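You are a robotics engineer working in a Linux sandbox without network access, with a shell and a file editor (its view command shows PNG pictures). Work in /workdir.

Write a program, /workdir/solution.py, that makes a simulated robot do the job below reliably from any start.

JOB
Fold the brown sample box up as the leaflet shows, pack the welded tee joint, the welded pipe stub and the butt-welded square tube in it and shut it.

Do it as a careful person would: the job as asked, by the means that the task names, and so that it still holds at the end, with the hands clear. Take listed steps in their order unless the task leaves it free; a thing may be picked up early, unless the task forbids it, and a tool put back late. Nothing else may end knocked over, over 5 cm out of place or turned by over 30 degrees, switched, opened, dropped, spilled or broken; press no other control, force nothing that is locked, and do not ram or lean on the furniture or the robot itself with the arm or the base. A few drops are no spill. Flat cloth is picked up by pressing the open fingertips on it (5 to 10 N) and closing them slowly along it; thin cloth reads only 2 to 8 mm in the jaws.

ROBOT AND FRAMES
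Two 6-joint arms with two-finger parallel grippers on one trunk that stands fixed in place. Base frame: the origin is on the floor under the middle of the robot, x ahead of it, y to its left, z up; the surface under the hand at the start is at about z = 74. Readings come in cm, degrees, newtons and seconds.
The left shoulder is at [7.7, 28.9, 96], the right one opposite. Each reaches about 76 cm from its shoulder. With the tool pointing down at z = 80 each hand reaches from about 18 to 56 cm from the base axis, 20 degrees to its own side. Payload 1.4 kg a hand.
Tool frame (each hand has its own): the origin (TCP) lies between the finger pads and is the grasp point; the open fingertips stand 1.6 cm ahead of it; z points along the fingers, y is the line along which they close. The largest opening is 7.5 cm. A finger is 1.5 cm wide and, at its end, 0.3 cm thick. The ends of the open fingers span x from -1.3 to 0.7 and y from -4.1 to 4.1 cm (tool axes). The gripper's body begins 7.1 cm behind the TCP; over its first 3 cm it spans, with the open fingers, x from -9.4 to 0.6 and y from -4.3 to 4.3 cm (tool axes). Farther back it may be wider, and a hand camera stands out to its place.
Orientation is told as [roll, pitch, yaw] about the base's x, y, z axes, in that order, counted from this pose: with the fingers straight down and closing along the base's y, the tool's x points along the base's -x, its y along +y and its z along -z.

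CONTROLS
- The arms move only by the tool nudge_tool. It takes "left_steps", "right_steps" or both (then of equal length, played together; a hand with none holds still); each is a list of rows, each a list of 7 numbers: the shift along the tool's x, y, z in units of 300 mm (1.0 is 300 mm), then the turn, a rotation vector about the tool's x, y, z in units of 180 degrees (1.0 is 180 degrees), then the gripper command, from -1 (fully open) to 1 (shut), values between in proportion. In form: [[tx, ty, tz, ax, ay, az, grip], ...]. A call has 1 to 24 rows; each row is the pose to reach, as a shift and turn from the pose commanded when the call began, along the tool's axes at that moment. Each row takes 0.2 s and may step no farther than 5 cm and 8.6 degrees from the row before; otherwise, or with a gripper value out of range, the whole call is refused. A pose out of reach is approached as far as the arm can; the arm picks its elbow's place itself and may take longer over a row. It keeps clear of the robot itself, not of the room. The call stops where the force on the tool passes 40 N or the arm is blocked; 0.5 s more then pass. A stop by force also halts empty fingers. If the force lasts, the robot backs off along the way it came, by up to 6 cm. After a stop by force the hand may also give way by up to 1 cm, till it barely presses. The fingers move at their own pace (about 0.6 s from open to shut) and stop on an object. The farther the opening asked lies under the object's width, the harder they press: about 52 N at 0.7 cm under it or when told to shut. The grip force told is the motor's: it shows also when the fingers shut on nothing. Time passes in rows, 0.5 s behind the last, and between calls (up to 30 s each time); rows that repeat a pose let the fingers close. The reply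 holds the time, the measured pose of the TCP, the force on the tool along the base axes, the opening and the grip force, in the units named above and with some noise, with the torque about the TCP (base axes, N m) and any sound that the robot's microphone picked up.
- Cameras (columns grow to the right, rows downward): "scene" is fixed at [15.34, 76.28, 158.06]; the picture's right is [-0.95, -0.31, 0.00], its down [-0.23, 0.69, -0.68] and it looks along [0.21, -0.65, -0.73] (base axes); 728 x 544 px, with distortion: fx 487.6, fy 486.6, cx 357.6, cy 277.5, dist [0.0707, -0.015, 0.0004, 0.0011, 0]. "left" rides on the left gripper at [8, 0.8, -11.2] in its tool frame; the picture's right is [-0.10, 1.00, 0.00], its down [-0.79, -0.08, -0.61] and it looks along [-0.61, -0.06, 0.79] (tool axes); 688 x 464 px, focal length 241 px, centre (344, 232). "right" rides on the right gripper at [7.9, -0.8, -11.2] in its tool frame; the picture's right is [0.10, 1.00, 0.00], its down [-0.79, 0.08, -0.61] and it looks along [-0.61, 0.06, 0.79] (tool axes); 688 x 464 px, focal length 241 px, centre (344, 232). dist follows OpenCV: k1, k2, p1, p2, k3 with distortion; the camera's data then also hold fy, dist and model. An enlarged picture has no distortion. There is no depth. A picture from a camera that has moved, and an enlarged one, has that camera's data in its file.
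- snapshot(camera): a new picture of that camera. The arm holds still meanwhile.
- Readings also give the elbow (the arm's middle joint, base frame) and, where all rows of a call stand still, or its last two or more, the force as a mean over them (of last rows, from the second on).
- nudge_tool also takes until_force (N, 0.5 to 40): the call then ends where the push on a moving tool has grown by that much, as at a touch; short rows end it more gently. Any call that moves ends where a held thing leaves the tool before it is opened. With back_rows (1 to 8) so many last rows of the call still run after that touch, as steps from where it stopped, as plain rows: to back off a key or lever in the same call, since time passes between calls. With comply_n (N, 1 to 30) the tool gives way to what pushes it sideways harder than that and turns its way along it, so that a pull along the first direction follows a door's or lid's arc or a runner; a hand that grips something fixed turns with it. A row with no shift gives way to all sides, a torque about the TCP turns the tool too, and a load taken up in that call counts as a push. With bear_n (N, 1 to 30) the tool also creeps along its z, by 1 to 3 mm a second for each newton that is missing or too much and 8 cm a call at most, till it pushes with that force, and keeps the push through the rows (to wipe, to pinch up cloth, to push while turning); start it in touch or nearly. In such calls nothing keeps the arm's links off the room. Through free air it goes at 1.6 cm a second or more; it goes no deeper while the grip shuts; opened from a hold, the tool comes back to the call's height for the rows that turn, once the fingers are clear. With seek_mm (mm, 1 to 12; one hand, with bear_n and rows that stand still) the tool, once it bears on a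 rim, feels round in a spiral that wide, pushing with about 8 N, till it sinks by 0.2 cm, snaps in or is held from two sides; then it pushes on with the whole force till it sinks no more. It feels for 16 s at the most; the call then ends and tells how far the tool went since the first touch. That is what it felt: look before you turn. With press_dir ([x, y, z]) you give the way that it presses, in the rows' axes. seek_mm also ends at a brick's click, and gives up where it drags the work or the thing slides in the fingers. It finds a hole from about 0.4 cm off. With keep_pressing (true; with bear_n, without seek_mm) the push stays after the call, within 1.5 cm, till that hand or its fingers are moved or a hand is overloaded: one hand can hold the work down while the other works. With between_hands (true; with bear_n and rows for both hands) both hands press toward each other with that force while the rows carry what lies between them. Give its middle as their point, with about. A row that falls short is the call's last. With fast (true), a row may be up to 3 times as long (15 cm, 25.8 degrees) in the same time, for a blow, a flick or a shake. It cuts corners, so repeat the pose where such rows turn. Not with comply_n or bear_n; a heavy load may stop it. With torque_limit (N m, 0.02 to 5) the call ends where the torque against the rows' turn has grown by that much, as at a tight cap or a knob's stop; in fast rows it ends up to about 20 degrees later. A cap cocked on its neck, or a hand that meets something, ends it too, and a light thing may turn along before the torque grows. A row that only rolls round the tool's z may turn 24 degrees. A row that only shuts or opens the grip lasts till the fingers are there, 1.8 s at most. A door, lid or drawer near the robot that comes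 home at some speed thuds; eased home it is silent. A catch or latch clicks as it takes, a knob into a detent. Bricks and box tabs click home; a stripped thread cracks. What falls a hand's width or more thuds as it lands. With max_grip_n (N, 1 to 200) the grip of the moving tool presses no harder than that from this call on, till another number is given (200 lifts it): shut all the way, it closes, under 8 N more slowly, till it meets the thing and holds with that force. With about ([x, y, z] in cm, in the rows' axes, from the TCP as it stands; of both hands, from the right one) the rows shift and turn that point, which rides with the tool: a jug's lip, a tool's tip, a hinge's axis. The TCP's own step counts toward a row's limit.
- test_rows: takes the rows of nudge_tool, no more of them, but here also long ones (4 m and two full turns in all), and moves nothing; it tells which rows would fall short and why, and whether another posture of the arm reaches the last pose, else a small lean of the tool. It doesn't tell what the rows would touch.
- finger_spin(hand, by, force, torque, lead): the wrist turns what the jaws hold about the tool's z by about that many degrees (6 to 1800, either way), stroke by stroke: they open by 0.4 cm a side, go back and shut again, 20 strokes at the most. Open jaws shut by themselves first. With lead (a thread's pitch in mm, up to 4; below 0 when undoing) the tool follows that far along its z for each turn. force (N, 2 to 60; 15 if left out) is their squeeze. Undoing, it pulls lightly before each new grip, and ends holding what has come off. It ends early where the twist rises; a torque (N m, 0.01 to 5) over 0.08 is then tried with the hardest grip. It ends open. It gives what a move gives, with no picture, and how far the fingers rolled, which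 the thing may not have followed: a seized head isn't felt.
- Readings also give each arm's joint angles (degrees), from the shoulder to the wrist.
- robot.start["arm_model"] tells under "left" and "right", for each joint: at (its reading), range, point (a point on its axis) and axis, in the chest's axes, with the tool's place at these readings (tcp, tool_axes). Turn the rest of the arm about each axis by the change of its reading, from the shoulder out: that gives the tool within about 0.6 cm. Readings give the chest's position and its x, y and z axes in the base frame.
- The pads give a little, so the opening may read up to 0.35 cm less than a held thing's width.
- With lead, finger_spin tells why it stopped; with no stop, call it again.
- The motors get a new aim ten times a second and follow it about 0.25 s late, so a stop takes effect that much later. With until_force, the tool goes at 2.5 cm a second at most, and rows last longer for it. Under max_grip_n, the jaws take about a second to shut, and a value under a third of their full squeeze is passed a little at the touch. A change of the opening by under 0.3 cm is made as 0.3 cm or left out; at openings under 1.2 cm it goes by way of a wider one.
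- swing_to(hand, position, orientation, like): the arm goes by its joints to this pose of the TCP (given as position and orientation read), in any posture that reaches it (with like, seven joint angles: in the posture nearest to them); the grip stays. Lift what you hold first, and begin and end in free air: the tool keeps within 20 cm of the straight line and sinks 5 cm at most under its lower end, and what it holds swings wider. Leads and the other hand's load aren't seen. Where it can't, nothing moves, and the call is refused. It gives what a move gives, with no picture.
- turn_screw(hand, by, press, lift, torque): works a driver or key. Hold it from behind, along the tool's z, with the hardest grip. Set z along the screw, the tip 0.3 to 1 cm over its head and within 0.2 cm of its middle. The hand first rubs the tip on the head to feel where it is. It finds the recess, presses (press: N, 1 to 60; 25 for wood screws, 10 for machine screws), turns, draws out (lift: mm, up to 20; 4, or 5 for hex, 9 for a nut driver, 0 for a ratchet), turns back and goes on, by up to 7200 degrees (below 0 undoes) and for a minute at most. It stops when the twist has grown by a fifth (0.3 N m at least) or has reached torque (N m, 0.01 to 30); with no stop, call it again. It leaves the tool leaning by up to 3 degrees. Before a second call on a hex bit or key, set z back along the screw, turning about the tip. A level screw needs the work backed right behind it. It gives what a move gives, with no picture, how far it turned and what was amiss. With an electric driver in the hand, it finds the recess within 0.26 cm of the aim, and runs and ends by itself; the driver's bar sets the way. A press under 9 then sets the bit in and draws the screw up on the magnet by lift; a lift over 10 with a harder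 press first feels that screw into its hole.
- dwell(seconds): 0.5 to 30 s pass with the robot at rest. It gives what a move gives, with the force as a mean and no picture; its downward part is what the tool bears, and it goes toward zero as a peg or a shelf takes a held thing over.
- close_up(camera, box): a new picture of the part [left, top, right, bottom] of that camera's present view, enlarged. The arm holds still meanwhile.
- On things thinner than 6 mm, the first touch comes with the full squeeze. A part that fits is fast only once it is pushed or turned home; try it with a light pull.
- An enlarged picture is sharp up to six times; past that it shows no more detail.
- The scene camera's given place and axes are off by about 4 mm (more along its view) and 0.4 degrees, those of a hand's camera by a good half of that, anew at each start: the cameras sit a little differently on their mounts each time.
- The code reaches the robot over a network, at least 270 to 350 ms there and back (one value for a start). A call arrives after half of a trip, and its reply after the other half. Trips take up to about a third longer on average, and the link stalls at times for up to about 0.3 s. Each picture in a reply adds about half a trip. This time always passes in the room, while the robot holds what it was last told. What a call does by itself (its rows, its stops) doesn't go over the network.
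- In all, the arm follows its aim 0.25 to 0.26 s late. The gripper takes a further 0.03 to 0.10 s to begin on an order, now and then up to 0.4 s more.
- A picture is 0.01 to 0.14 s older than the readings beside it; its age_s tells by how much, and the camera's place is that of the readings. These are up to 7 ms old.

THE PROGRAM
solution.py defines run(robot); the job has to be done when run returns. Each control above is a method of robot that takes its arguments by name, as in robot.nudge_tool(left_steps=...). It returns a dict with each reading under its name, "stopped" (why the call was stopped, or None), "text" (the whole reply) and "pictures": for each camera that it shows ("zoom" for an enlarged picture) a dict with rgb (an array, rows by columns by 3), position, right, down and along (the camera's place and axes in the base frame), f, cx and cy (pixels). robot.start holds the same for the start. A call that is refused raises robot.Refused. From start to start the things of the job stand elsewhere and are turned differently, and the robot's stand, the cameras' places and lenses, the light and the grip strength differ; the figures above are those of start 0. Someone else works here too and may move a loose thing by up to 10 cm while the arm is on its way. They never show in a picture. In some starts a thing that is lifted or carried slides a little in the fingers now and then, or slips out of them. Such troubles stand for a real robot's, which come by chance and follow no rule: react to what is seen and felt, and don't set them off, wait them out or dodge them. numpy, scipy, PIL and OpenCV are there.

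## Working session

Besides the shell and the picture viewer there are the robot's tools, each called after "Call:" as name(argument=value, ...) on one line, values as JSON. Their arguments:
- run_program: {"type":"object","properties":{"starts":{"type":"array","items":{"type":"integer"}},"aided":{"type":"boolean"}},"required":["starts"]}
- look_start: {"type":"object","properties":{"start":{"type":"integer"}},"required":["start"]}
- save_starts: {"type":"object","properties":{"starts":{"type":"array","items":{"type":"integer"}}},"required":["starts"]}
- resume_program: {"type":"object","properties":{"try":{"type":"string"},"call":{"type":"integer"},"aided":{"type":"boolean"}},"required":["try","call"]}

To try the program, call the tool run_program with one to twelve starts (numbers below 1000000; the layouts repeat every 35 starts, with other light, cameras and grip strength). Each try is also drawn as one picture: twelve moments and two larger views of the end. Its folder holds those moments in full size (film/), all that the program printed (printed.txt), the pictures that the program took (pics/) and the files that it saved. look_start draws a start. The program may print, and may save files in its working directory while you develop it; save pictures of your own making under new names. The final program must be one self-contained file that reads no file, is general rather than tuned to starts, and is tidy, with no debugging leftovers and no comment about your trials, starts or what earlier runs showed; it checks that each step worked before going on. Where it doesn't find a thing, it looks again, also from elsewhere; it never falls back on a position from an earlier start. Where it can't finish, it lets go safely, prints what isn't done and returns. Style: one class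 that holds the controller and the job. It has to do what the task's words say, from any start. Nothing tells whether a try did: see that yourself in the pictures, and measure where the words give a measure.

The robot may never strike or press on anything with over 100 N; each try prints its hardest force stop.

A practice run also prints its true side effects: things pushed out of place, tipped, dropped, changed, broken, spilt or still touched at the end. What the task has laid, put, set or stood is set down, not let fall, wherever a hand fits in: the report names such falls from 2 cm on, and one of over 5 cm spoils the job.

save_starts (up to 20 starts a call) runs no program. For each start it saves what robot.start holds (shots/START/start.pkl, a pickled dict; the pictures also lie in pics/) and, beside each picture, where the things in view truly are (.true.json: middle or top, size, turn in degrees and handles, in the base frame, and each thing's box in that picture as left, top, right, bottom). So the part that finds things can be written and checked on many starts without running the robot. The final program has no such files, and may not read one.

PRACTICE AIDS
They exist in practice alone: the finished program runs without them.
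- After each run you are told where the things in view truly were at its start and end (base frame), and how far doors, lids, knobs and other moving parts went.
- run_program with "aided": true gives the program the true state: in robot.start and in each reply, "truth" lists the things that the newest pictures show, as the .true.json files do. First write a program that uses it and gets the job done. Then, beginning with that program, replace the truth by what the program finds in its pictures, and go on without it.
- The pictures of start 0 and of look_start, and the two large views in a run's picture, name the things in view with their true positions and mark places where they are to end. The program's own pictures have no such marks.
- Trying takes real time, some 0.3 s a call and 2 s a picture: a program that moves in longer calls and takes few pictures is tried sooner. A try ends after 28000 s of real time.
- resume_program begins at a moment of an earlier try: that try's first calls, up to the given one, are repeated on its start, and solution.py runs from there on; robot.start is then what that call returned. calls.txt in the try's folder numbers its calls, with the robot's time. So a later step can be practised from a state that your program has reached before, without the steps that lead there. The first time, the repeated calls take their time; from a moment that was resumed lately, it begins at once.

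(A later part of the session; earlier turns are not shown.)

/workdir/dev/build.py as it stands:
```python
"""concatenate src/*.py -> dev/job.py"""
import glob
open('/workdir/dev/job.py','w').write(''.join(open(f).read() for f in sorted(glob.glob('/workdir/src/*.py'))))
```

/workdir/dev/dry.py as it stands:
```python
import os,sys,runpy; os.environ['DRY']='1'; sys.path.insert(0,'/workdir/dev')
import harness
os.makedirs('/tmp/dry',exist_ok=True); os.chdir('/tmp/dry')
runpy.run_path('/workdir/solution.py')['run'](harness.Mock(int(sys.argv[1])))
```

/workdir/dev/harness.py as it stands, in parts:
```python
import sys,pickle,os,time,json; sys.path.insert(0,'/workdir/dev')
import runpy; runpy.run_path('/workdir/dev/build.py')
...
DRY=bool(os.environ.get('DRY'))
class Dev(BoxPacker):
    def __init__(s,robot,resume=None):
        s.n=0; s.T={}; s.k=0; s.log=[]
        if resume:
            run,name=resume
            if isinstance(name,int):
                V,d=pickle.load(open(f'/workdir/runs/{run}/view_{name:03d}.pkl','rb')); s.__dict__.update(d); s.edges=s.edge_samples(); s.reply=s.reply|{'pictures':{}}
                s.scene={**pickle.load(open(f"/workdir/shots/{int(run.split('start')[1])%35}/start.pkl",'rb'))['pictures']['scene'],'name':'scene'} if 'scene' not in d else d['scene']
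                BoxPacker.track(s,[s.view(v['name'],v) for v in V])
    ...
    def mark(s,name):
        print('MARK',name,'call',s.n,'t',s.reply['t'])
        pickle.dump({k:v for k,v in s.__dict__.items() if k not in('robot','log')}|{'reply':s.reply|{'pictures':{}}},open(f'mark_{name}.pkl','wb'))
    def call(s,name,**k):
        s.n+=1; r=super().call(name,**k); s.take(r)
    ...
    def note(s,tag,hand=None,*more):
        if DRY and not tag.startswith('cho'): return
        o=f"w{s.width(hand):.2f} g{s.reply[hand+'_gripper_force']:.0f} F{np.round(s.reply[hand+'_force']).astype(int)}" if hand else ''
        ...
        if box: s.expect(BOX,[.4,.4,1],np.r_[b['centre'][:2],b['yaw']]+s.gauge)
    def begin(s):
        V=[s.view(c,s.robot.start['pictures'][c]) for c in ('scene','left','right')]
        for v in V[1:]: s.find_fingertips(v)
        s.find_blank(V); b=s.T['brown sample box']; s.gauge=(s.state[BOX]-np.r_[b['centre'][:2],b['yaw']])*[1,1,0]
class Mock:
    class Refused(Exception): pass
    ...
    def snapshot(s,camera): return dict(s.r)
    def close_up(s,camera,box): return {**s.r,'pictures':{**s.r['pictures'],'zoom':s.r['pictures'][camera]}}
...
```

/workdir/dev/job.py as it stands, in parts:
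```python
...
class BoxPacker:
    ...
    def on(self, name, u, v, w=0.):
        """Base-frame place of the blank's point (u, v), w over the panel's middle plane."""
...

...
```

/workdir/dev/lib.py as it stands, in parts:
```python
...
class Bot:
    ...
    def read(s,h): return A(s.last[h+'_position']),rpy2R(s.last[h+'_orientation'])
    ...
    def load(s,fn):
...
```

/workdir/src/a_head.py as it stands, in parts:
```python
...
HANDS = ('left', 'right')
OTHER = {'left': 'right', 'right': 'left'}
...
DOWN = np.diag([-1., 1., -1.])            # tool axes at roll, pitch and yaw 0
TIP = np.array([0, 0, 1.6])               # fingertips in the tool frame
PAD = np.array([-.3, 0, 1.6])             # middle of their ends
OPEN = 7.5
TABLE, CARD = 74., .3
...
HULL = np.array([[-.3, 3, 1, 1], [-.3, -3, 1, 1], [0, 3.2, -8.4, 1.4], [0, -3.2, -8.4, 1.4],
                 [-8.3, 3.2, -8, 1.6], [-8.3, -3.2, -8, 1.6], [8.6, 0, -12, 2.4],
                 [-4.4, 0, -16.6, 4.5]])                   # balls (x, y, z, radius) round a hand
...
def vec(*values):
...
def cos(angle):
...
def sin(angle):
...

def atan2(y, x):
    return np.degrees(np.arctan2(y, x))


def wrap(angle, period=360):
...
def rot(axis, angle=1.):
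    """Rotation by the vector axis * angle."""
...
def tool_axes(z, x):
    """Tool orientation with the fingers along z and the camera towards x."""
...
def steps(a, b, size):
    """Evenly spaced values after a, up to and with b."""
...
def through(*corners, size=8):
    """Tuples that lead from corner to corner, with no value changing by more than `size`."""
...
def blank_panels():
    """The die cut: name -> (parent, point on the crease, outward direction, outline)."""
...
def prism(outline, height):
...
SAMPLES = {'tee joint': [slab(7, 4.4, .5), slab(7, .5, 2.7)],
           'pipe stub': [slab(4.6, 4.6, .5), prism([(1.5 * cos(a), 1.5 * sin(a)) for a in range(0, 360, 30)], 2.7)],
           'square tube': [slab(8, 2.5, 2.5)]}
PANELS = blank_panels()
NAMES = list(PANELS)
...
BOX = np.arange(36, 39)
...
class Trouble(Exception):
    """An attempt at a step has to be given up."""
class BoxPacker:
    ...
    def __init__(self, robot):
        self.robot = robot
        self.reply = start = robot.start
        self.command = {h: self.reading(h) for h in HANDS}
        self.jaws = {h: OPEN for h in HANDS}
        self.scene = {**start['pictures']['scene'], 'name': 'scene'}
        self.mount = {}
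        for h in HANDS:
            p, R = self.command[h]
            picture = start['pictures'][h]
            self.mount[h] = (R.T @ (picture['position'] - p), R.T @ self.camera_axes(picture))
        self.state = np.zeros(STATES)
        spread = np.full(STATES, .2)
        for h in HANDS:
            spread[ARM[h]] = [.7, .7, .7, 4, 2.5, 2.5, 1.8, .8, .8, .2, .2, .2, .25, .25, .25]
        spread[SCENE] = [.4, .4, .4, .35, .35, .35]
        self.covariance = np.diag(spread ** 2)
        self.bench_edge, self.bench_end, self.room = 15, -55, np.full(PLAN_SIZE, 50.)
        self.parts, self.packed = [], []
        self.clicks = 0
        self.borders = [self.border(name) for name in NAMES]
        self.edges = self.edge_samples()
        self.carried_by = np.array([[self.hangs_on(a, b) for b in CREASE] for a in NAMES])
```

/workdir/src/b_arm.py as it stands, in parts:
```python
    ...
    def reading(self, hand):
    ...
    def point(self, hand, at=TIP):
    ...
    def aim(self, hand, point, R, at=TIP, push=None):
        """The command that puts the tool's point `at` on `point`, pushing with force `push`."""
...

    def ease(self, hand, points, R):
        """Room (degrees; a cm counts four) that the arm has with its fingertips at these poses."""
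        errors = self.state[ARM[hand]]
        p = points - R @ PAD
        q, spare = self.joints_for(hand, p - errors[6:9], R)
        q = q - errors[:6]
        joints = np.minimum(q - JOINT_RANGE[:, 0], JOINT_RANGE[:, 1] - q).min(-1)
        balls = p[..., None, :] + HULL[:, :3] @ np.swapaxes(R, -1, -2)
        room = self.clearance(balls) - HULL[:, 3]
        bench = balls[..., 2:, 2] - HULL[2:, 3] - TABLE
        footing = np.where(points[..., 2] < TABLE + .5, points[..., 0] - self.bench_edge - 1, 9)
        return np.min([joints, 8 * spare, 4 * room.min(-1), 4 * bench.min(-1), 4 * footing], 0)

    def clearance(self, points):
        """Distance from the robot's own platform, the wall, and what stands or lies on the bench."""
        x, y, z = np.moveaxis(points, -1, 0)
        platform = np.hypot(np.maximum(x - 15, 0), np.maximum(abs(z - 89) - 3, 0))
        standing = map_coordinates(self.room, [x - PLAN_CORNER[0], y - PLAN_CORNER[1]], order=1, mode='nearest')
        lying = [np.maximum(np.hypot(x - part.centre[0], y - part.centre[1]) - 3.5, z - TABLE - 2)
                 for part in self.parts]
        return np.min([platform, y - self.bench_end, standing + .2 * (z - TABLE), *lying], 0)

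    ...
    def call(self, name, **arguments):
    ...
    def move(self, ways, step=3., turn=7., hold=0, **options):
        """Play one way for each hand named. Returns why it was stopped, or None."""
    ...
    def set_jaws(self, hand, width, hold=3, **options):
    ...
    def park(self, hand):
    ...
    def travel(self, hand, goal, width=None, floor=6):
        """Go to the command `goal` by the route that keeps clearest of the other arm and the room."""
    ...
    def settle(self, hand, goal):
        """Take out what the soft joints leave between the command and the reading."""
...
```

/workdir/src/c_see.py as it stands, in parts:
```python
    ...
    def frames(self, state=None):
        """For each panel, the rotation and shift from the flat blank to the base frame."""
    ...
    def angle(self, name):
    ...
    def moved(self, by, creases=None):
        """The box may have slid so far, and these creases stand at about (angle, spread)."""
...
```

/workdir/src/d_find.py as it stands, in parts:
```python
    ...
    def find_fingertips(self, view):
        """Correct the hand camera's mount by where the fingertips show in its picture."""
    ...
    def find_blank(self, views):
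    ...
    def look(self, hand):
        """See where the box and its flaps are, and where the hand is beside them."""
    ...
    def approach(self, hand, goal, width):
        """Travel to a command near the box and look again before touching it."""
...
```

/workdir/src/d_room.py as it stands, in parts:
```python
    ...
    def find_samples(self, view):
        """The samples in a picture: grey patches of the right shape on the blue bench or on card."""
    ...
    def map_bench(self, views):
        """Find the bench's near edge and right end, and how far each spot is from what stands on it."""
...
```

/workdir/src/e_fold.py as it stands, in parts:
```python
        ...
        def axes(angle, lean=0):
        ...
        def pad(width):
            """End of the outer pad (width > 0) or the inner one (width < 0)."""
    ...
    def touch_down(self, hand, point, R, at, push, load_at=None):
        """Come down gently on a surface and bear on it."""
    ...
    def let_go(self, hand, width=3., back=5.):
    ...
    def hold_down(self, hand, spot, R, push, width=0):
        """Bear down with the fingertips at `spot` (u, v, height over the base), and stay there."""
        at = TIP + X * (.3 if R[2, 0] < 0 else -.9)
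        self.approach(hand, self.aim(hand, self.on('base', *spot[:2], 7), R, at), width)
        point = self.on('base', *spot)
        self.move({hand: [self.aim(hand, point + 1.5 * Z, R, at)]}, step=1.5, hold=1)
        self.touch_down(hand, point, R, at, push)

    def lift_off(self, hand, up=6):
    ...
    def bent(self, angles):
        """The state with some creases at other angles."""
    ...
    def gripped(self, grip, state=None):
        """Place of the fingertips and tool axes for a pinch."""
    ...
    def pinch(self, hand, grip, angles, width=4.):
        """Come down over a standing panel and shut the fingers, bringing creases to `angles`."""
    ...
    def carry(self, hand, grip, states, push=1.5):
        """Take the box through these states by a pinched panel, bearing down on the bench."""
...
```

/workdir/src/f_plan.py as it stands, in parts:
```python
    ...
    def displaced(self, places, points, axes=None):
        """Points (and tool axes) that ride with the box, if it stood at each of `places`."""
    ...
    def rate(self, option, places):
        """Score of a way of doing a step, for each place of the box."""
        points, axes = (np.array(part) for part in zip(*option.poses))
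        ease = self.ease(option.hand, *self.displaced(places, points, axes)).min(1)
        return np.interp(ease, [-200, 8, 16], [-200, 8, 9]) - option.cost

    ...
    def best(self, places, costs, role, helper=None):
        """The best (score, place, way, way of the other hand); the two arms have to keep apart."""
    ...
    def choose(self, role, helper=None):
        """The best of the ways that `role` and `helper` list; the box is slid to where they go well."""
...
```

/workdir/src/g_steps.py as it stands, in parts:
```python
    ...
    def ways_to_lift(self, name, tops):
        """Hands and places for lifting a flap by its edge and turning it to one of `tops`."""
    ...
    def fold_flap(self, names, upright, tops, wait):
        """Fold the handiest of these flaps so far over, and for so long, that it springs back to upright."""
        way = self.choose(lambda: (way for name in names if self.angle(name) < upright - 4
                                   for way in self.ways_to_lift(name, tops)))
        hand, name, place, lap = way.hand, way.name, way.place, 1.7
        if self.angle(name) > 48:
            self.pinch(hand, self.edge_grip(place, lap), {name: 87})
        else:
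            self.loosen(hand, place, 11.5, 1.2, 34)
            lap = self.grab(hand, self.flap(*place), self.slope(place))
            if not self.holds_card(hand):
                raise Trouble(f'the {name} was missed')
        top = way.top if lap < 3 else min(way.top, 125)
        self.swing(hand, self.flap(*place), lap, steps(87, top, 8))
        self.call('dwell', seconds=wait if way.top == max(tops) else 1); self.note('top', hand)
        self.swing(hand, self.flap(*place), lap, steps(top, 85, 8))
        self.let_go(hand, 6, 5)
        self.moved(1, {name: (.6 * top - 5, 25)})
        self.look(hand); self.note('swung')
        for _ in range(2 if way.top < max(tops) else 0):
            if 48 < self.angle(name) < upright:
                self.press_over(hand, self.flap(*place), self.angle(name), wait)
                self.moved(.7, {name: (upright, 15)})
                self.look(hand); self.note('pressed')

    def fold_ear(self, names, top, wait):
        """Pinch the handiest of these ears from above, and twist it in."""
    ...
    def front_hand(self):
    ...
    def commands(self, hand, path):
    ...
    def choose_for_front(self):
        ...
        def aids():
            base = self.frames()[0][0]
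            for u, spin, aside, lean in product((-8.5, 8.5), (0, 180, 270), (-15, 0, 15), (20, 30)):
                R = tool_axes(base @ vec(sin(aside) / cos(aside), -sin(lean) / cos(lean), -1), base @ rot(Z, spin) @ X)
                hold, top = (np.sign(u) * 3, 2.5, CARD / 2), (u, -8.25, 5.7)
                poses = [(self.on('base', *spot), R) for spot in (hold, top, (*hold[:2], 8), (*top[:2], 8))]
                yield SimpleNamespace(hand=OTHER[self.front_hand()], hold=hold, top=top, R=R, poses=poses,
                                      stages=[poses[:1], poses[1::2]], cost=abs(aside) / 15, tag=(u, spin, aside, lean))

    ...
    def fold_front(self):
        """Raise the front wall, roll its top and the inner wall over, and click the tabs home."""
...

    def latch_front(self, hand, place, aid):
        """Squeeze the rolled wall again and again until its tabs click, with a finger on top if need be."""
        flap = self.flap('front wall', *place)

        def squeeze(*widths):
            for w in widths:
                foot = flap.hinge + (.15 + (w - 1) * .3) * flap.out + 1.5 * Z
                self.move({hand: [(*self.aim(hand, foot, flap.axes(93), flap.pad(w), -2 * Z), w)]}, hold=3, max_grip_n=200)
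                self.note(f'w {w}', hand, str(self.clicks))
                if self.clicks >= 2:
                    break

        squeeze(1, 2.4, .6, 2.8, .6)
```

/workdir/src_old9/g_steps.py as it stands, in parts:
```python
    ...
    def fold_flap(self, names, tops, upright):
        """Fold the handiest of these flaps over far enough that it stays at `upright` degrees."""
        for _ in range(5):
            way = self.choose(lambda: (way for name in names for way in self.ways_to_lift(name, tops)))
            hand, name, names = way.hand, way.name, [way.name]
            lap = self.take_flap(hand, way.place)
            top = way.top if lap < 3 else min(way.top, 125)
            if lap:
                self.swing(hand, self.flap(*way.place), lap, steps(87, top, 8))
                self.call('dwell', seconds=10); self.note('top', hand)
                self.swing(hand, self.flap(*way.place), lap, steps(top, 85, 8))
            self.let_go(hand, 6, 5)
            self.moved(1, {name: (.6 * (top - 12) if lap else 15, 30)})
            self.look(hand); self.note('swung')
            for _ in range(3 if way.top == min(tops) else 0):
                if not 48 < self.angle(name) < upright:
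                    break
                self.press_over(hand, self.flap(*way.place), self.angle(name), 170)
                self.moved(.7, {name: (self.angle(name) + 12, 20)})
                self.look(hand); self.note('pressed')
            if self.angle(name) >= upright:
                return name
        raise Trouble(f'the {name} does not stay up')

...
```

```bash
cd /workdir && python3 - <<'EOF'
import re
def sub(f,a,b,cnt=1):
    s=open(f).read(); assert a in s,(f,a); open(f,'w').write(s.replace(a,b,cnt))
# parts as dict
sub('src/a_head.py',"self.parts, self.packed = [], []","self.parts, self.packed, self.load = {}, set(), None")
sub('src/b_arm.py',"for part in self.parts]\n        return np.min([platform","for part in self.parts.values() if part is not but]\n        return np.min([platform")
sub('src/b_arm.py',"def clearance(self, points):","def clearance(self, points, but=None):")
sub('src/b_arm.py',"def ease(self, hand, points, R):","def ease(self, hand, points, R, but=None):")
sub('src/b_arm.py',"room = self.clearance(balls) - HULL","room = self.clearance(balls, but) - HULL")
sub('src/b_arm.py',"for part in self.parts]\n        tops","for part in self.parts.values()]\n        tops")
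sub('src/f_plan.py',"*self.displaced(places, points, axes)).min(1)","*self.displaced(places, points, axes), getattr(option, 'part', None)).min(1)")
sub('src/e_fold.py',"self.on('base', *spot[:2], 7), R, at), width)","self.on('base', *spot[:2], max(7, spot[2] + 2.5)), R, at), width)")
sub('src/g_steps.py',"""        way = self.choose(lambda: (way for name in names if self.angle(name) < upright - 4
                                   for way in self.ways_to_lift(name, tops)))""","""        way = self.choose(lambda: (way for name in names for way in self.ways_to_lift(name, tops)))""")
s=open('src/g_steps.py').read()
s=s[:s.index("    def latch_front")]+'''    def latch_front(self, hand, place, aid):
        """Squeeze the rolled wall again and again until its tabs click, with a finger on top if need be."""
        def squeeze(*widths):
            for w in widths:
                foot = flap.hinge + (.15 + (w - 1) * .3) * flap.out + 1.5 * Z
                self.move({hand: [(*self.aim(hand, foot, flap.axes(93), flap.pad(w), -2 * Z), w)]},
                          hold=3, max_grip_n=200)
                self.note(f'w {w}', hand, str(self.clicks))
                if self.clicks >= 2 and w < 1.5:
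                    break

        flap = self.flap('front wall', *place)
        squeeze(.8, 2.4, .8)
        self.moved(.4, {'front wall': (90, 1), 'wall top': (65, 3), 'inner wall': (112, 3),
                        **{f'{side} side': (88, 2) for side in HANDS},
                        **{f'{side} front ear': (90, 1) for side in HANDS}})
        if self.clicks < 2:
            self.set_jaws(hand, 0, hold=6, max_grip_n=8)
            self.lift_off(aid.hand, 7)
            self.hold_down(aid.hand, aid.top, aid.R, 26); self.note('thumb', aid.hand)
            flap = self.flap('front wall', *place)
            squeeze(2.2, 1, 2.8, 1, 3.2, 1, 2.2, .6)
        squeeze(2.2, .6)
        self.lift_off(aid.hand, 7)
        self.let_go(hand, 3, 7)
        self.park(aid.hand)
        if self.clicks:
            self.moved(.5, {'front wall': (90, .5), 'wall top': (89, .04), 'inner wall': (91, .04)})
        else:
            self.moved(.7, {'front wall': (65, 15), 'wall top': (35, 15), 'inner wall': (75, 15)})
        self.look(hand); self.note('front'); self.tips = False
'''
open('src/g_steps.py','w').write(s)
EOF
cat > src/h_lid.py <<'EOF'

    # ------------------------------------------------------------------ the back wall and the lid

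    def raise_back(self):
        """Pinch a wing and swing the back wall upright, while the other hand holds the base."""
        def states(wing, walls):
            return [self.bent({'back wall': wall, 'lid': 0, wing: 88}) for wall in walls]

        def ways():
            for (wing, su), (camera, lean) in product((('left lid wing', -1), ('right lid wing', 1)),
                                                      ((1, 25), (1, 40), (-1, -20))):
                grip = self.grip(wing, (su * 12.3, 21), (su, 0), -su * camera, lean)
                poses = [self.gripped(grip, state) for state in states(wing, (self.angle('back wall'), 45, 88))]
                yield SimpleNamespace(hand=OTHER[self.front_hand()], wing=wing, grip=grip, stages=[poses], cost=0,
                                      poses=poses + [(p - 6 * R[:, 2], R) for p, R in poses[:2]], tag=(wing, camera, lean))

        def aids():
            base = self.frames()[0][0]
            for u, camera, aside, lean in product((-4, 4), (-1, 1), (-25, 0, 25), (15, 28)):
                R = tool_axes(base @ vec(tan(aside), tan(lean), -1), camera * base @ X)
                poses = [(self.on('base', u, 4, height), R) for height in (0, 7)]
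                yield SimpleNamespace(hand=self.front_hand(), spot=(u, 4, CARD / 2), R=R, poses=poses,
                                      stages=[poses[:1]], cost=abs(aside) / 20, tag=(u, camera, aside, lean))

        way, aid = self.choose(ways, aids)
        hand = way.hand
        self.hold_down(aid.hand, aid.spot, aid.R, 18); self.note('held', aid.hand)
        self.pinch(hand, way.grip, {way.wing: 88})
        self.carry(hand, way.grip, states(way.wing, steps(self.angle('back wall'), 88, 5)), 0); self.note('up', hand)
        self.call('dwell', seconds=20)
        self.carry(hand, way.grip, states(way.wing, steps(88, 55, 5)), 0); self.note('back', hand)
        self.let_go(hand, 5, 5)
        self.moved(.5, {'back wall': (48, 15), 'lid': (3, 8)})
        self.lift_off(aid.hand, 7)
        self.park(aid.hand)
        self.look(hand); self.note('raised')

    def lid_path(self, place, corners):
        """Rows (place, tool axes, point of the tool, opening, push) for a hand astride the lid's end."""
        crease, path = self.flap('back wall', *place), []
        for wall, lid, below, away, tool, width, push in through(*corners, size=5):
            corner = crease.hinge + 5.31 * crease.way(wall) + 16.32 * crease.way(wall + lid)
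            down, normal = (crease.way(max(wall + lid, tool) + turn) for turn in (180, -90))
            path.append((corner + below * down + (CARD / 2 + away) * normal, crease.axes(tool),
                         crease.pad(width), width, -push * normal))
        return path

    def lid_corners(self):
        """The lid's way in two legs: angles of wall and lid, the outer fingertip's distance from the
        lid's end and from its face, the tool's angle, the opening and the push."""
        wall, lid = self.angle('back wall'), self.angle('lid')
        over = [(wall, lid, -4, 1.5, 90, OPEN, 0), (wall, lid, 2.5, 1.5, 90, OPEN, 0), (wall, lid, 2.5, 0, 90, OPEN, 0),
                (90, max(lid, 0), 3.5, 0, 90, OPEN, 1.5), (90, max(lid, 30), 4, 0, 90, OPEN, 3)]
        home = [over[-1], (90, 54, 4, 0, 86, OPEN, 2), (90, 56, 4, 0, 88, 6.3, 2), (90, 58, 4, 0, 98, 5.5, 2),
                (90, 62, 4, 0, 110, 4.4, 2), (90, 74, 4, 0, 120, 4.3, 2.5), (90, 82, 4, 0, 122, 4.4, 2.5),
                (90, 82, 4, 0, 95, 4.8, 2.5), (90, 84, 4, 0, 85, OPEN, 3), (90, 90, 4, 0, 80, OPEN, 10)]
        return over, home

    def shut_lid(self):
        """Swing the lid over with one finger behind it, while the other finger tucks its flap in.

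        At first the other hand stands on the bench before the box, so that it cannot slide."""
        def ways():
            for place in product((-3, 0, 3), (-1, 1)):
                over, home = (self.poses(self.lid_path(place, leg)[::-3]) for leg in self.lid_corners())
                yield SimpleNamespace(hand=OTHER[self.front_hand()], place=place, cost=abs(place[0]) / 6,
                                      poses=over + home, stages=[over], tag=place)

        def aids():
            base = self.frames()[0][0]
            R = tool_axes(base @ vec(0, tan(33), -1), -base @ Y)
            for u in (-2, 0, 2):
                poses = [(self.on('base', u, -10.7, height), R) for height in (0, 8)]
                yield SimpleNamespace(hand=self.front_hand(), spot=(u, -10.7, -CARD / 2), R=R, poses=poses,
                                      stages=[poses[:1]], cost=abs(u) / 4, tag=u)

        def follow(leg):
            path = self.commands(hand, self.lid_path(way.place, leg))
            for part in np.array_split(np.arange(len(path)), len(leg)):
                self.move({hand: [path[i] for i in part]}, step=1.5); self.note('shut', hand)

        way, aid = self.choose(ways, aids)
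        hand = way.hand
        self.hold_down(aid.hand, aid.spot, aid.R, 10, OPEN); self.note('held', aid.hand)
        self.approach(hand, self.commands(hand, self.lid_path(way.place, self.lid_corners()[0]))[0][:2], OPEN)
        over, home = self.lid_corners(); self.tips = True
        follow(over)
        self.lift_off(aid.hand, 1)
        p, R = self.tool(aid.hand)
        self.move({aid.hand: [self.aim(aid.hand, p - 12 * self.frames()[0][0] @ Y + 3 * Z, R, 0 * TIP)]})
        self.moved(1, {'back wall': (88, 3), 'lid': (over[-1][1], 10)})
        self.look(aid.hand); self.note('looked'); self.mark('over')
        follow(home)
        self.lift_off(hand, 8)
        self.call('dwell', seconds=10)
        self.moved(.7, {'back wall': (88, 10), 'lid': (85, 15), 'lid flap': (88, 3)})
        self.look(aid.hand); self.note('end')
EOF
cat > src/i_pack.py <<'EOF'

    # ------------------------------------------------------------------ the samples

    def see_samples(self, view):
        """Note the loose samples in a picture, and return their kinds."""
        kinds = []
        for part in sorted(self.find_samples(view), key=lambda part: part.match):
            place = rot(Z, -self.state[BOX[2]])[:2, :2] @ (part.centre - self.state[BOX[:2]])
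            if (abs(place) < [10, 9]).all() and self.angle('front wall') > 80:
                continue
            self.parts = {kind: other for kind, other in self.parts.items()
                          if np.linalg.norm(other.centre - part.centre) > 3}
            self.parts[part.kind] = part
            self.packed.discard(part.kind)
            kinds.append(part.kind)
        return kinds

    def take_stock(self):
        """Find the samples that are not packed yet: from afar first, then from over the bench."""
        def missing():
            return [kind for kind in SAMPLES if kind not in self.parts and kind not in self.packed]

        if not missing():
            return
        for hand in HANDS:
            self.park(hand)
        self.see_samples(self.close_up(prism(product((self.bench_edge, 72), (self.bench_end + 5, 8)), 3) + TABLE * Z))
        for x, y, turn in ((40, -22, 0), (52, -22, 30), (50, -8, 80), (45, -25, -60), (40, 2, 30), (30, -8, 0)):
            if missing():
                self.travel('right', self.aim('right', vec(x, y, TABLE + 20), rot(Z, turn) @ DOWN), OPEN)
                self.see_samples(self.snapshot('right'))
        self.note('stock')
        if missing():
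            raise Trouble(f'the {missing()[0]} is not seen')

    def ways_to_take(self, part, hands, leans):
        """Grips across a sample; the tool may lean along it and across it."""
        turns = range(0, 360, 30) if part.kind == 'pipe stub' else (0, 180)
        for hand, turn, (along, across) in product(hands, turns, leans):
            heading = rot(Z, part.yaw + turn) @ X
            R = rot(heading, across) @ self.leaning(heading, along)
            p = vec(*part.centre, TABLE + 1.1)
            yield SimpleNamespace(hand=hand, part=part, lean=(along, across), poses=[(p, R), (p + 7 * Z, R)],
                                  cost=np.hypot(along, 1.5 * across) / 8, tag=(turn, along, across))

    @staticmethod
    def leaning(heading, along):
        return tool_axes(-Z * cos(along) - heading * sin(along), heading)

    def best_here(self, ways):
        score, _, way, _ = self.best(self.state[BOX][None], [0], lambda: ways)
        return score, way

    def pick_up(self, kind, hands, leans):
        """Hover over a sample until it is seen under the fingers, and take it. Returns the way taken."""
        for _ in range(4):
            part = self.parts[kind]
            score, way = self.best_here(self.ways_to_take(part, hands, leans))
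            if score + way.cost < -1:
                raise Trouble(f'the {kind} is out of reach')
            hand, (p, R) = way.hand, way.poses[0]
            self.park(OTHER[hand])
            self.travel(hand, self.aim(hand, p + 7 * Z, R, PAD), OPEN)
            self.parts.pop(kind)
            if kind not in self.see_samples(self.snapshot(hand)):
                raise Trouble(f'the {kind} is not where it was')
            shift = self.parts[kind].centre - part.centre
            turn = wrap(self.parts[kind].yaw - part.yaw, 180) * (kind != 'pipe stub')
            self.note('hover', hand, kind, str(way.tag), shift, turn, self.parts[kind].match)
            if np.linalg.norm(shift) < 1.5 and abs(turn) < 8:
                break
        p, R = p + vec(*shift, 0), rot(Z, turn) @ R
        near = self.aim(hand, p + 2.5 * Z, R, PAD)
        self.move({hand: [near]}, hold=1)
        self.settle(hand, near)
        self.move({hand: [self.aim(hand, p, R, PAD)]}, step=1, hold=1)
        self.set_jaws(hand, 0, max_grip_n=200); self.note('taken', hand, self.point(hand, PAD) - p)
        del self.parts[kind]
        self.load = hand
        if abs(self.width(hand) - GRIP_WIDTH[kind]) > .3 + .1 * GRIP_WIDTH[kind]:
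            raise Trouble(f'the {kind} was missed')
        return way

    def put_down(self, hand, kind, p, R):
        """Lower a sample until it rests on what is under it, and let go."""
        near = self.aim(hand, p + 1.8 * Z, R, PAD)
        self.move({hand: [near]}, step=1.5, hold=1)
        self.settle(hand, near)
        self.touch_down(hand, p, R, PAD, 4); self.note('put', hand, self.point(hand, PAD) - p)
        if self.width(hand) < GRIP_WIDTH[kind] / 2:
            raise Trouble(f'the {kind} slipped from the fingers')
        self.load = None
        self.let_go(hand, self.width(hand) + 1.5, 7)

    def awkward_samples(self):
        """Those that lie in the way of the folding, or that no upright hand can take."""
        self.take_stock()
        return [kind for kind, part in self.parts.items()
                if part.centre[1] > -15 and self.angle('front wall') < 80
                or self.best_here(self.ways_to_take(part, ['right'], [(0, 0)]))[0] < 3]

    def move_aside(self, kinds):
        """Lay the nearest of these samples on a free and handy spot to the right of the box."""
        def ways():
            rim = self.rim()[:, :2]
            for x, y, turn in product(np.arange(self.bench_edge + 6, 50, 3), range(-33, -16, 3), range(90, 271, 30)):
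                p, R = vec(x, y, TABLE + 1.1), self.leaning(rot(Z, turn) @ X, take.lean[0])
                crowded = max(0, 6.5 - self.clearance(p), 9 - np.linalg.norm(rim - p[:2], axis=1).min())
                yield SimpleNamespace(hand=take.hand, poses=[(p, R), (p + 5 * Z, R)], turn=turn,
                                      cost=2 * crowded + np.linalg.norm(p[:2] - (42, -26)) / 10 + abs(turn - 180) / 90)

        kind = min(kinds, key=lambda kind: self.parts[kind].centre[0])
        take = self.pick_up(kind, ['right'], list(product((0, 12, 22, 32), (-30, -15, 0, 15, 30))))
        put = self.best_here(ways())[1]
        p, R = put.poses[0]
        self.travel(put.hand, self.aim(put.hand, p + 2.5 * Z, R, PAD), floor=3.5)
        self.put_down(put.hand, kind, p, R)
        self.parts[kind] = SimpleNamespace(kind=kind, centre=p[:2], yaw=put.turn)

    def pack(self, kinds):
        """Lay the nearest of these samples lengthwise in its lane of the box."""
        def ways():
            for camera, along in ((-1, 0), (1, 0), (-1, 12), (-1, 24)):
                score, _ = self.best_here(self.ways_to_take(self.parts[kind], ['right'], [(along, 0)]))
                R = self.leaning(camera * self.frames()[0][0] @ Y, along)
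                yield SimpleNamespace(hand='right', along=along, R=R, cost=9 - score, tag=(camera, along),
                                      poses=[(self.on('base', LANES[kind], 0, height), R) for height in (1.25, 9)])

        if self.awkward_samples():
            return self.move_aside(self.awkward_samples())
        kind = max(kinds, key=lambda kind: self.parts[kind].centre[1])
        put = self.choose(ways)
        hand = put.hand
        self.pick_up(kind, [hand], [(put.along, 0)])
        self.travel(hand, self.aim(hand, *put.poses[1], PAD), floor=3.5)
        self.look(hand)
        self.put_down(hand, kind, self.on('base', LANES[kind], 0, 1.25), put.R)
        self.packed.add(kind)
EOF
cat > src/j_job.py <<'EOF'

    # ------------------------------------------------------------------ the job

    def get_bearings(self):
        """Find the flat box, the bench and what stands on it."""
        views = [self.view(name, self.robot.start['pictures'][name]) for name in ('scene', *HANDS)]
        for view in views[1:]:
            self.find_fingertips(view)
        found = self.find_blank(views)
        for hand in HANDS:
            self.park(hand)
        views = [self.snapshot(name) for name in ('scene', *HANDS)]
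        if not (found or self.find_blank(views)):
            raise Trouble('the flat box is not seen')
        self.map_bench(views)

    def withdraw(self):
        """Set down what is carried, open both hands and take them clear."""
        self.command = {hand: self.reading(hand) for hand in HANDS}
        if self.load and self.width(self.load) > .2:
            p, R = self.tool(self.load)
            self.move({self.load: [self.aim(self.load, vec(*p[:2], TABLE + .5), R, PAD)]}, step=.7, until_force=15)
        self.load = None
        for hand in HANDS:
            self.set_jaws(hand, min(OPEN, self.width(hand) + 2), max_grip_n=200)
            if self.point(hand)[2] < TABLE + 16:
                self.lift_off(hand)
        for hand in HANDS:
            self.park(hand)

    def achieve(self, task, left_to_do, action, creases=()):
        """Work at a task until nothing of it is left; after a mishap, withdraw and look afresh.

        `left_to_do` is told how many degrees short a fold may be: that grows with the attempts.
        """
        self.task, confused = task, False
        for slack in (0, 0, 0, 0, 3, 3, 6, 6, 9, 9):
            try:
                if confused:
                    self.withdraw()
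                    self.moved(2, {name: (self.angle(name), 30) for name in creases})
                    self.look(self.front_hand())
                    confused = False
                names = left_to_do(slack)
                if not names:
                    return self.mark(task.split()[-1] + task.split()[-2])
                action(names)
            except (Trouble, self.robot.Refused) as trouble:
                print(f'{task}: {trouble}')
                confused = True
        raise Trouble('no attempt worked')

    def short_of(self, least):
        """The test for creases that have to stand at these angles at least."""
        return lambda slack: [name for name, angle in least.items() if self.angle(name) < angle - slack]

    def fold(self, task, least, action):
        self.achieve(task, self.short_of(least), action, least)

    def pair(self, name, least):
        return {f'{side} {name}': least for side in HANDS}

    def steps_of_job(self):
        yield lambda: self.achieve('move the samples aside', lambda _: self.awkward_samples(), self.move_aside)
        yield lambda: self.fold('fold the sides up', self.pair('side', 82),
                                lambda names: self.fold_flap(names, 86, (120, 143), 30))
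        yield lambda: self.fold('fold in the front ears', self.pair('front ear', 82),
                                lambda names: self.fold_ear(names, 152, 12))
        yield lambda: self.fold('fold in the back ears', self.pair('back ear', 86),
                                lambda names: self.fold_ear(names, 155, 30))
        yield lambda: self.fold('roll the front wall', {'front wall': 86, 'wall top': 80, 'inner wall': 80},
                                lambda _: self.fold_front())
        yield lambda: self.fold('fold up the lid wings', self.pair('lid wing', 85),
                                lambda names: self.fold_flap(names, 88, (120, 146), 30))
        yield lambda: self.fold('fold up the lid flap', {'lid flap': 60},
                                lambda names: self.fold_flap(names, 60, (120,), 10))
        yield lambda: self.fold('raise the back wall', {'back wall': 28, 'lid': -20}, lambda _: self.raise_back())
        yield lambda: self.achieve('pack the samples', lambda _: [kind for kind in SAMPLES if kind not in self.packed],
                                   self.pack)
        yield lambda: self.fold('shut the lid', {'back wall': 84, 'lid': 86}, lambda _: self.shut_lid())

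    def run(self):
        try:
            self.get_bearings()
            for step in self.steps_of_job():
                step()
        except (Trouble, self.robot.Refused) as trouble:
            print(f'Not done, from this step on: {self.task} ({trouble})')
        self.withdraw()
EOF
python3 - <<'EOF'
def sub(f,a,b,cnt=1):
    s=open(f).read(); assert a in s,(f,a); open(f,'w').write(s.replace(a,b,cnt))
import os; os.chdir('/workdir')
sub('src/a_head.py',"def atan2(y, x):","def tan(angle):\n    return np.tan(np.radians(angle))\n\n\ndef atan2(y, x):")
sub('src/a_head.py',"PANELS = blank_panels()","GRIP_WIDTH = {'tee joint': .45, 'pipe stub': 2.9, 'square tube': 2.4}\nLANES = {'tee joint': -5.7, 'pipe stub': 0, 'square tube': 5.7}        # where they lie in the box (u)\nPANELS = blank_panels()")
sub('src/a_head.py',"self.clicks = 0","self.clicks, self.task = 0, 'find the box'")
sub('src/g_steps.py',"vec(sin(aside) / cos(aside), -sin(lean) / cos(lean), -1)","vec(tan(aside), -tan(lean), -1)")
sub('dev/harness.py',"""    def begin(s):
        V=[s.view(c,s.robot.start['pictures'][c]) for c in ('scene','left','right')]
        for v in V[1:]: s.find_fingertips(v)
        s.find_blank(V); b=s.T['brown sample box']; s.gauge=(s.state[BOX]-np.r_[b['centre'][:2],b['yaw']])*[1,1,0]
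""","""    def find_blank(s,V):
        ok=super().find_blank(V); b=s.T.get('brown sample box')
        if b: s.gauge=(s.state[BOX]-np.r_[b['centre'][:2],b['yaw']])*[1,1,0]
        return ok
    def go(s,first=0,last=99):
        try:
            if first==0: s.get_bearings()
            for st in list(s.steps_of_job())[first:last+1]: st()
        except (Trouble,s.robot.Refused) as t: print('NOT DONE',s.task,t)
""")
EOF
cat dev/parts_test.py; python3 - <<'EOF'
import json
T=json.load(open('/workdir/shots/27/pics/000_scene.true.json'))['things']
for t in T[:40]: print({k:v for k,v in t.items() if k not in('box',)} if 'sample box ' not in t['name'] else t['name'])
EOF
```

```text
import sys; sys.path.insert(0,'/workdir/dev')
from harness import *
I=[]
for n in map(int,sys.argv[1:]):
    m=Mock(n); b=Dev(m); b.begin(); b.bench_edge,b.bench_end=15,-50
    V=[b.view(c,m.start['pictures'][c]) for c in ('scene','left','right')]
    T={t['name']:t for t in m.start['truth'] if 'weld' in t['name']}; o=f'{n}'; allp=[]
    for v in V:
        t0=time.process_time(); P=b.find_samples(v); o+=f" |{v['name'][0]}"; allp+=P
        for p in P:
            k=min(T,key=lambda k:np.linalg.norm(T[k]['centre'][:2]-p.centre+b.gauge[:2])); d=np.linalg.norm(T[k]['centre'][:2]-p.centre+b.gauge[:2])
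            a=abs(wrap(p.yaw-T[k]['yaw'],90 if 'stub' in k else 180))
            o+=f" {p.kind[:3]}{p.match:.2f}"+(f"(d{d:.1f})" if d>.8 else '')+(f"(a{a:.0f})" if a>8 and 'stub' not in k else '')+('' if p.kind in k else '(WRONG)')
    b.parts=allp; b.map_bench(V); print(o,'edge',b.bench_edge,b.bench_end)
    im=cv2.applyColorMap(np.clip(b.room*8+20,0,255).astype(np.uint8),cv2.COLORMAP_BONE); im[b.room<0]=(0,0,255)
    for p in allp: cv2.circle(im,(int(p.centre[1]+55),int(p.centre[0]-5)),2,(0,255,0),-1)
    im[int(b.bench_edge-5)]=(255,0,0); im[:,int(b.bench_end+55)]=(255,0,0)
    for c in b.corners(): cv2.circle(im,(int(c[1]+55),int(c[0]-5)),0,(0,160,255),-1)
    im=cv2.resize(im[::-1,::-1],None,fx=2,fy=2,interpolation=0); cv2.putText(im,str(n),(2,150),0,.5,(0,255,255),1); I.append(im)
while len(I)%7: I.append(0*I[0])
cv2.imwrite('/tmp/a.png',np.vstack([np.hstack(I[k:k+7]) for k in range(0,len(I),7)]))
{'name': 'brown sample box', 'centre': [42.6, 14.8, 74.1], 'size': [20.3, 17.3, 0.3], 'yaw': 8.0, 'tilt': 0, 'foot_top_z': [74.0, 74.3]}
{'name': 'welded tee joint', 'centre': [27.0, -19.1, 75.3], 'size': [7.0, 4.4, 2.7], 'yaw': 24.0, 'tilt': 0, 'foot_top_z': [74.0, 76.7]}
brown sample box inside
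{'name': 'welded pipe stub', 'centre': [38.2, -19.8, 75.3], 'size': [4.6, 4.6, 2.7], 'yaw': 172.0, 'tilt': 0, 'foot_top_z': [74.0, 76.7]}
{'name': 'butt-welded square tube', 'centre': [48.7, -13.4, 75.2], 'size': [8.0, 2.5, 2.5], 'yaw': 116.0, 'tilt': 0, 'foot_top_z': [74.0, 76.5]}
brown sample box inner wall
brown sample box left front ear
brown sample box wall top
brown sample box left side
brown sample box front wall
brown sample box left back ear
brown sample box back wall
brown sample box right front ear
brown sample box left lid wing
brown sample box right side
brown sample box lid
```

```bash
cd /workdir && python3 - <<'EOF'
def sub(f,a,b,cnt=1):
    s=open(f).read(); assert a in s,(f,a); open(f,'w').write(s.replace(a,b,cnt))
sub('dev/harness.py',"    def go(s,","""    def moved(s,by,creases=None):
        if DRY:
            s.clicks=2
            creases={n:((88 if a>60 and n.split()[-1] in('side','ear','wing','lid') else a),.1) for n,(a,_) in (creases or {}).items()}
            if s.task=='shut the lid' and 'lid flap' in creases: creases['lid']=(90,.1)
        super().moved(by,creases)
    def find_samples(s,view):
        if not DRY: return super().find_samples(view)
        if not hasattr(s,'world'): s.world={k:SimpleNamespace(kind=k,centre=np.array(t['centre'][:2]),yaw=t['yaw'],match=.9) for k in SAMPLES for n,t in s.T.items() if k in n}
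        return [p for k,p in s.world.items() if k not in s.packed]
    def put_down(s,hand,kind,p,R):
        super().put_down(hand,kind,p,R)
        if DRY: s.world[kind]=SimpleNamespace(kind=kind,centre=p[:2],yaw=atan2(R[1,0],R[0,0]),match=.9)
    def map_bench(s,V):
        if DRY: V=s.V0
        super().map_bench(V)
    def go(s,""")
sub('dev/harness.py',"        ok=super().find_blank(V);","        if DRY: s.V0=V\n        ok=super().find_blank(V);")
sub('dev/harness.py',"class Dev(BoxPacker):","if DRY: GRIP_WIDTH.update({k:.3 for k in GRIP_WIDTH})\nclass Dev(BoxPacker):")
sub('dev/harness.py',"        print('MARK',name,'call',s.n,'t',s.reply['t'])\n","        print('MARK',name,'call',s.n,'t',s.reply['t'])\n        if DRY: return\n")
EOF
cat > solution.py <<'EOF'
import sys; sys.path.insert(0,'/workdir/dev')
from harness import *
def run(robot):
    b=Dev(robot); b.go()
EOF
time python3 dev/dry.py 27 2>&1 | cut -c1-200 | tail -80
```

```text
Traceback (most recent call last):
  File "/workdir/dev/dry.py", line 4, in <module>
    runpy.run_path('/workdir/solution.py')['run'](harness.Mock(int(sys.argv[1])))
    ~~~~~~~~~~~~~~~~~~~~~~~~~~~~~~~~~~~~~~~~~~~~~^^^^^^^^^^^^^^^^^^^^^^^^^^^^^^^^
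  File "/workdir/solution.py", line 4, in run
    b=Dev(robot); b.go()
                  ~~~~^^
  File "/workdir/dev/harness.py", line 109, in go
    for st in list(s.steps_of_job())[first:last+1]: st()
                                                    ~~^^
  File "/workdir/dev/job.py", line 1787, in <lambda>
    yield lambda: self.achieve('move the samples aside', lambda _: self.awkward_samples(), self.move_aside)
                  ~~~~~~~~~~~~^^^^^^^^^^^^^^^^^^^^^^^^^^^^^^^^^^^^^^^^^^^^^^^^^^^^^^^^^^^^^^^^^^^^^^^^^^^^^
  File "/workdir/dev/job.py", line 1770, in achieve
    action(names)
    ~~~~~~^^^^^^^
  File "/workdir/dev/job.py", line 1699, in move_aside
    put = self.best_here(ways())[1]
          ~~~~~~~~~~~~~~^^^^^^^^
  File "/workdir/dev/job.py", line 1636, in best_here
    score, _, way, _ = self.best(self.state[BOX][None], [0], lambda: ways)
                       ~~~~~~~~~^^^^^^^^^^^^^^^^^^^^^^^^^^^^^^^^^^^^^^^^^^
  File "/workdir/dev/job.py", line 1193, in best
    ways, aids = list(role()), list(helper()) if helper else []
                 ~~~~^^^^^^^^
  File "/workdir/dev/job.py", line 1693, in ways
    crowded = max(0, 6.5 - self.clearance(p), 9 - np.linalg.norm(rim - p[:2], axis=1).min())
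                           ~~~~~~~~~~~~~~^^^
  File "/workdir/dev/job.py", line 285, in clearance
    standing = map_coordinates(self.room, [x - PLAN_CORNER[0], y - PLAN_CORNER[1]], order=1, mode='nearest')
RuntimeError: input and output rank must be > 0
real	0m2.178s
user	0m2.282s
sys	0m0.209s
```

```bash
cd /workdir && sed -i 's/6.5 - self.clearance(p), 9/6.5 - self.clearance(p[None])[0], 9/' src/i_pack.py && time python3 dev/dry.py 27 2>&1 | cut -c1-200 | tail -90
```

```text
MARK asidesamples call 19 t 0.0
[19] choose  7.51 [42.16 15.17  7.41]
[19] chose  left ('right side', -5, 1, 143) None 7.51
[53] choose  6.29 [42.16 15.17  7.41]
[53] chose  left ('left side', 5, 1, 120) None 6.29
MARK upsides call 78 t 0.0
[78] choose  9.0 [42.16 15.17  7.41]
[78] chose  left ('left front ear', 1, 87) None 9.0
[91] choose  4.28 [ 36.  22. -14.]
[101] choose  8.96 [ 36.  22. -14.]
[101] chose  left ('right front ear', 1, 87) None 8.96
MARK earsfront call 115 t 0.0
[115] choose  9.0 [ 36.  22. -14.]
[115] chose  left ('left back ear', -1, 87) None 9.0
[128] choose  9.0 [ 36.  22. -14.]
[128] chose  left ('right back ear', -1, 87) None 9.0
MARK earsback call 141 t 0.0
[141] choose  7.94 [ 36.  22. -14.]
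[141] chose  left ('wall top', 3.3, 1, 90) None 7.94
Traceback (most recent call last):
  File "/workdir/dev/dry.py", line 4, in <module>
    runpy.run_path('/workdir/solution.py')['run'](harness.Mock(int(sys.argv[1])))
    ~~~~~~~~~~~~~~~~~~~~~~~~~~~~~~~~~~~~~~~~~~~~~^^^^^^^^^^^^^^^^^^^^^^^^^^^^^^^^
  File "/workdir/solution.py", line 4, in run
    b=Dev(robot); b.go()
                  ~~~~^^
  File "/workdir/dev/harness.py", line 109, in go
    for st in list(s.steps_of_job())[first:last+1]: st()
                                                    ~~^^
  File "/workdir/dev/job.py", line 1794, in <lambda>
    yield lambda: self.fold('roll the front wall', {'front wall': 86, 'wall top': 80, 'inner wall': 80},
                  ~~~~~~~~~^^^^^^^^^^^^^^^^^^^^^^^^^^^^^^^^^^^^^^^^^^^^^^^^^^^^^^^^^^^^^^^^^^^^^^^^^^^^^
  File "/workdir/dev/job.py", line 1781, in fold
    self.achieve(task, self.short_of(least), action, least)
    ~~~~~~~~~~~~^^^^^^^^^^^^^^^^^^^^^^^^^^^^^^^^^^^^^^^^^^^
  File "/workdir/dev/job.py", line 1770, in achieve
    action(names)
    ~~~~~~^^^^^^^
  File "/workdir/dev/job.py", line 1795, in <lambda>
    lambda _: self.fold_front())
              ~~~~~~~~~~~~~~~^^
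  File "/workdir/dev/job.py", line 1404, in fold_front
    way, aid = self.choose_for_front()
               ~~~~~~~~~~~~~~~~~~~~~^^
  File "/workdir/dev/job.py", line 1397, in choose_for_front
    return self.choose(ways, aids)
           ~~~~~~~~~~~^^^^^^^^^^^^
  File "/workdir/dev/job.py", line 1221, in choose
    score, place, *_ = self.best(places, 3 * (effort > 0) + .15 * effort, role, helper)
                       ~~~~~~~~~^^^^^^^^^^^^^^^^^^^^^^^^^^^^^^^^^^^^^^^^^^^^^^^^^^^^^^^
  File "/workdir/dev/job.py", line 1193, in best
    ways, aids = list(role()), list(helper()) if helper else []
                 ~~~~^^^^^^^^
  File "/workdir/dev/job.py", line 1382, in ways
    lift = self.poses(self.lift_path(place, 0, 4)[::4]) * (self.angle('front wall') < 30)
           ~~~~~~~~~~~~~~~~~~~~~~~~~~~~~~~~~~~~~~~~~~~~~^~~~~~~~~~~~~~~~~~~~~~~~~~~~~~~~~
TypeError: can't multiply sequence by non-int of type 'numpy.bool'
real	0m5.519s
user	0m5.712s
sys	0m0.327s
```

```bash
cd /workdir && sed -i "s/\* (self.angle('front wall') < 30)/* bool(self.angle('front wall') < 30)/" src/g_steps.py && time python3 dev/dry.py 27 2>&1 | cut -c1-200 | tail -n +18
```

```text
[141] choose  7.94 [ 36.  22. -14.]
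[141] chose  left ('wall top', 3.3, 1, 90) None 7.94
[162] choose  3.33 [ 33.  19. -21.]
[172] choose  7.04 [ 33.  19. -21.]
[172] chose  right (6, -1) (-8.5, 270, 15, 30) 7.04
MARK held call 180 t 0.0
MARK raised call 197 t 0.0
MARK rolled call 211 t 0.0
MARK wallfront call 220 t 0.0
[220] choose  7.93 [ 33.  19. -21.]
[220] chose  left ('right lid wing', 1.5, 1, 146) None 7.93
[246] choose  6.98 [ 33.  19. -21.]
[246] chose  left ('left lid wing', 1.5, -1, 120) None 6.98
MARK wingslid call 279 t 0.0
[279] choose  9.0 [ 33.  19. -21.]
[279] chose  left ('lid flap', 0, -1, 120) None 9.0
MARK flaplid call 303 t 0.0
[303] choose  2.41 [ 31.5  22.  -28. ]
[313] choose  6.01 [ 31.5  22.  -28. ]
[313] chose  left ('left lid wing', -1, -20) (4, 1, -25, 28) 6.01
MARK wallback call 337 t 0.0
[337] choose  0.53 [ 30.   7. -14.]
[348] choose  5.88 [ 30.   7. -14.]
[348] chose  right (-1, 0) None 5.88
[365] choose  8.54 [ 30.   7. -14.]
[365] chose  right (-1, 0) None 8.54
[380] choose  7.5 [ 30.   7. -14.]
[380] chose  right (-1, 12) None 7.5
MARK samplesthe call 395 t 0.0
[395] choose  4.62 [ 33.  10. -21.]
[407] choose  8.33 [ 33.  10. -21.]
[407] chose  left (0, -1) 0 8.33
MARK over call 427 t 0.0
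MARK lidthe call 441 t 0.0
real	0m15.721s
user	0m15.530s
sys	0m0.665s
```

```bash
cd /workdir && cat > dev/dryall.py <<'EOF'
"""dry run of the whole job on several layouts: compact report"""
import os,sys,io,contextlib,re,traceback; os.environ['DRY']='1'; os.environ['OMP_NUM_THREADS']='1'; os.environ['OPENBLAS_NUM_THREADS']='1'; sys.path.insert(0,'/workdir/dev')
import harness
from multiprocessing import Pool
os.makedirs('/tmp/dry',exist_ok=True); os.chdir('/tmp/dry')
def one(n):
    o=io.StringIO()
    with contextlib.redirect_stdout(o):
        try: b=harness.Dev(harness.Mock(n)); b.go()
        except Exception: print('CRASH',traceback.format_exc()[-300:].replace('\n',' '))
    t=o.getvalue(); open(f'{n}.txt','w').write(t); L=t.split('\n')
    sc=[float(l.split()[-1]) for l in L if '] chose' in l]
    warn=[l[10:] for l in L if l.startswith('WARN')]
    other=sorted({l[:70] for l in L if l and not l.startswith(('[','MARK','WARN'))})
    return f"{n}: calls {b.n} slides {t.count('] choose')-t.count('] chose')} low {[round(s,1) for s in sc if s<3]} warns {len(warn)} {warn[:2]} {other}"
if __name__=='__main__':
    for r in Pool(2).imap(one,list(map(int,sys.argv[1:])) or range(35)): print(r,flush=True)
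EOF
(python3 dev/dryall.py > /tmp/dryall.txt 2>&1 &)
```

```text
(no output)
```

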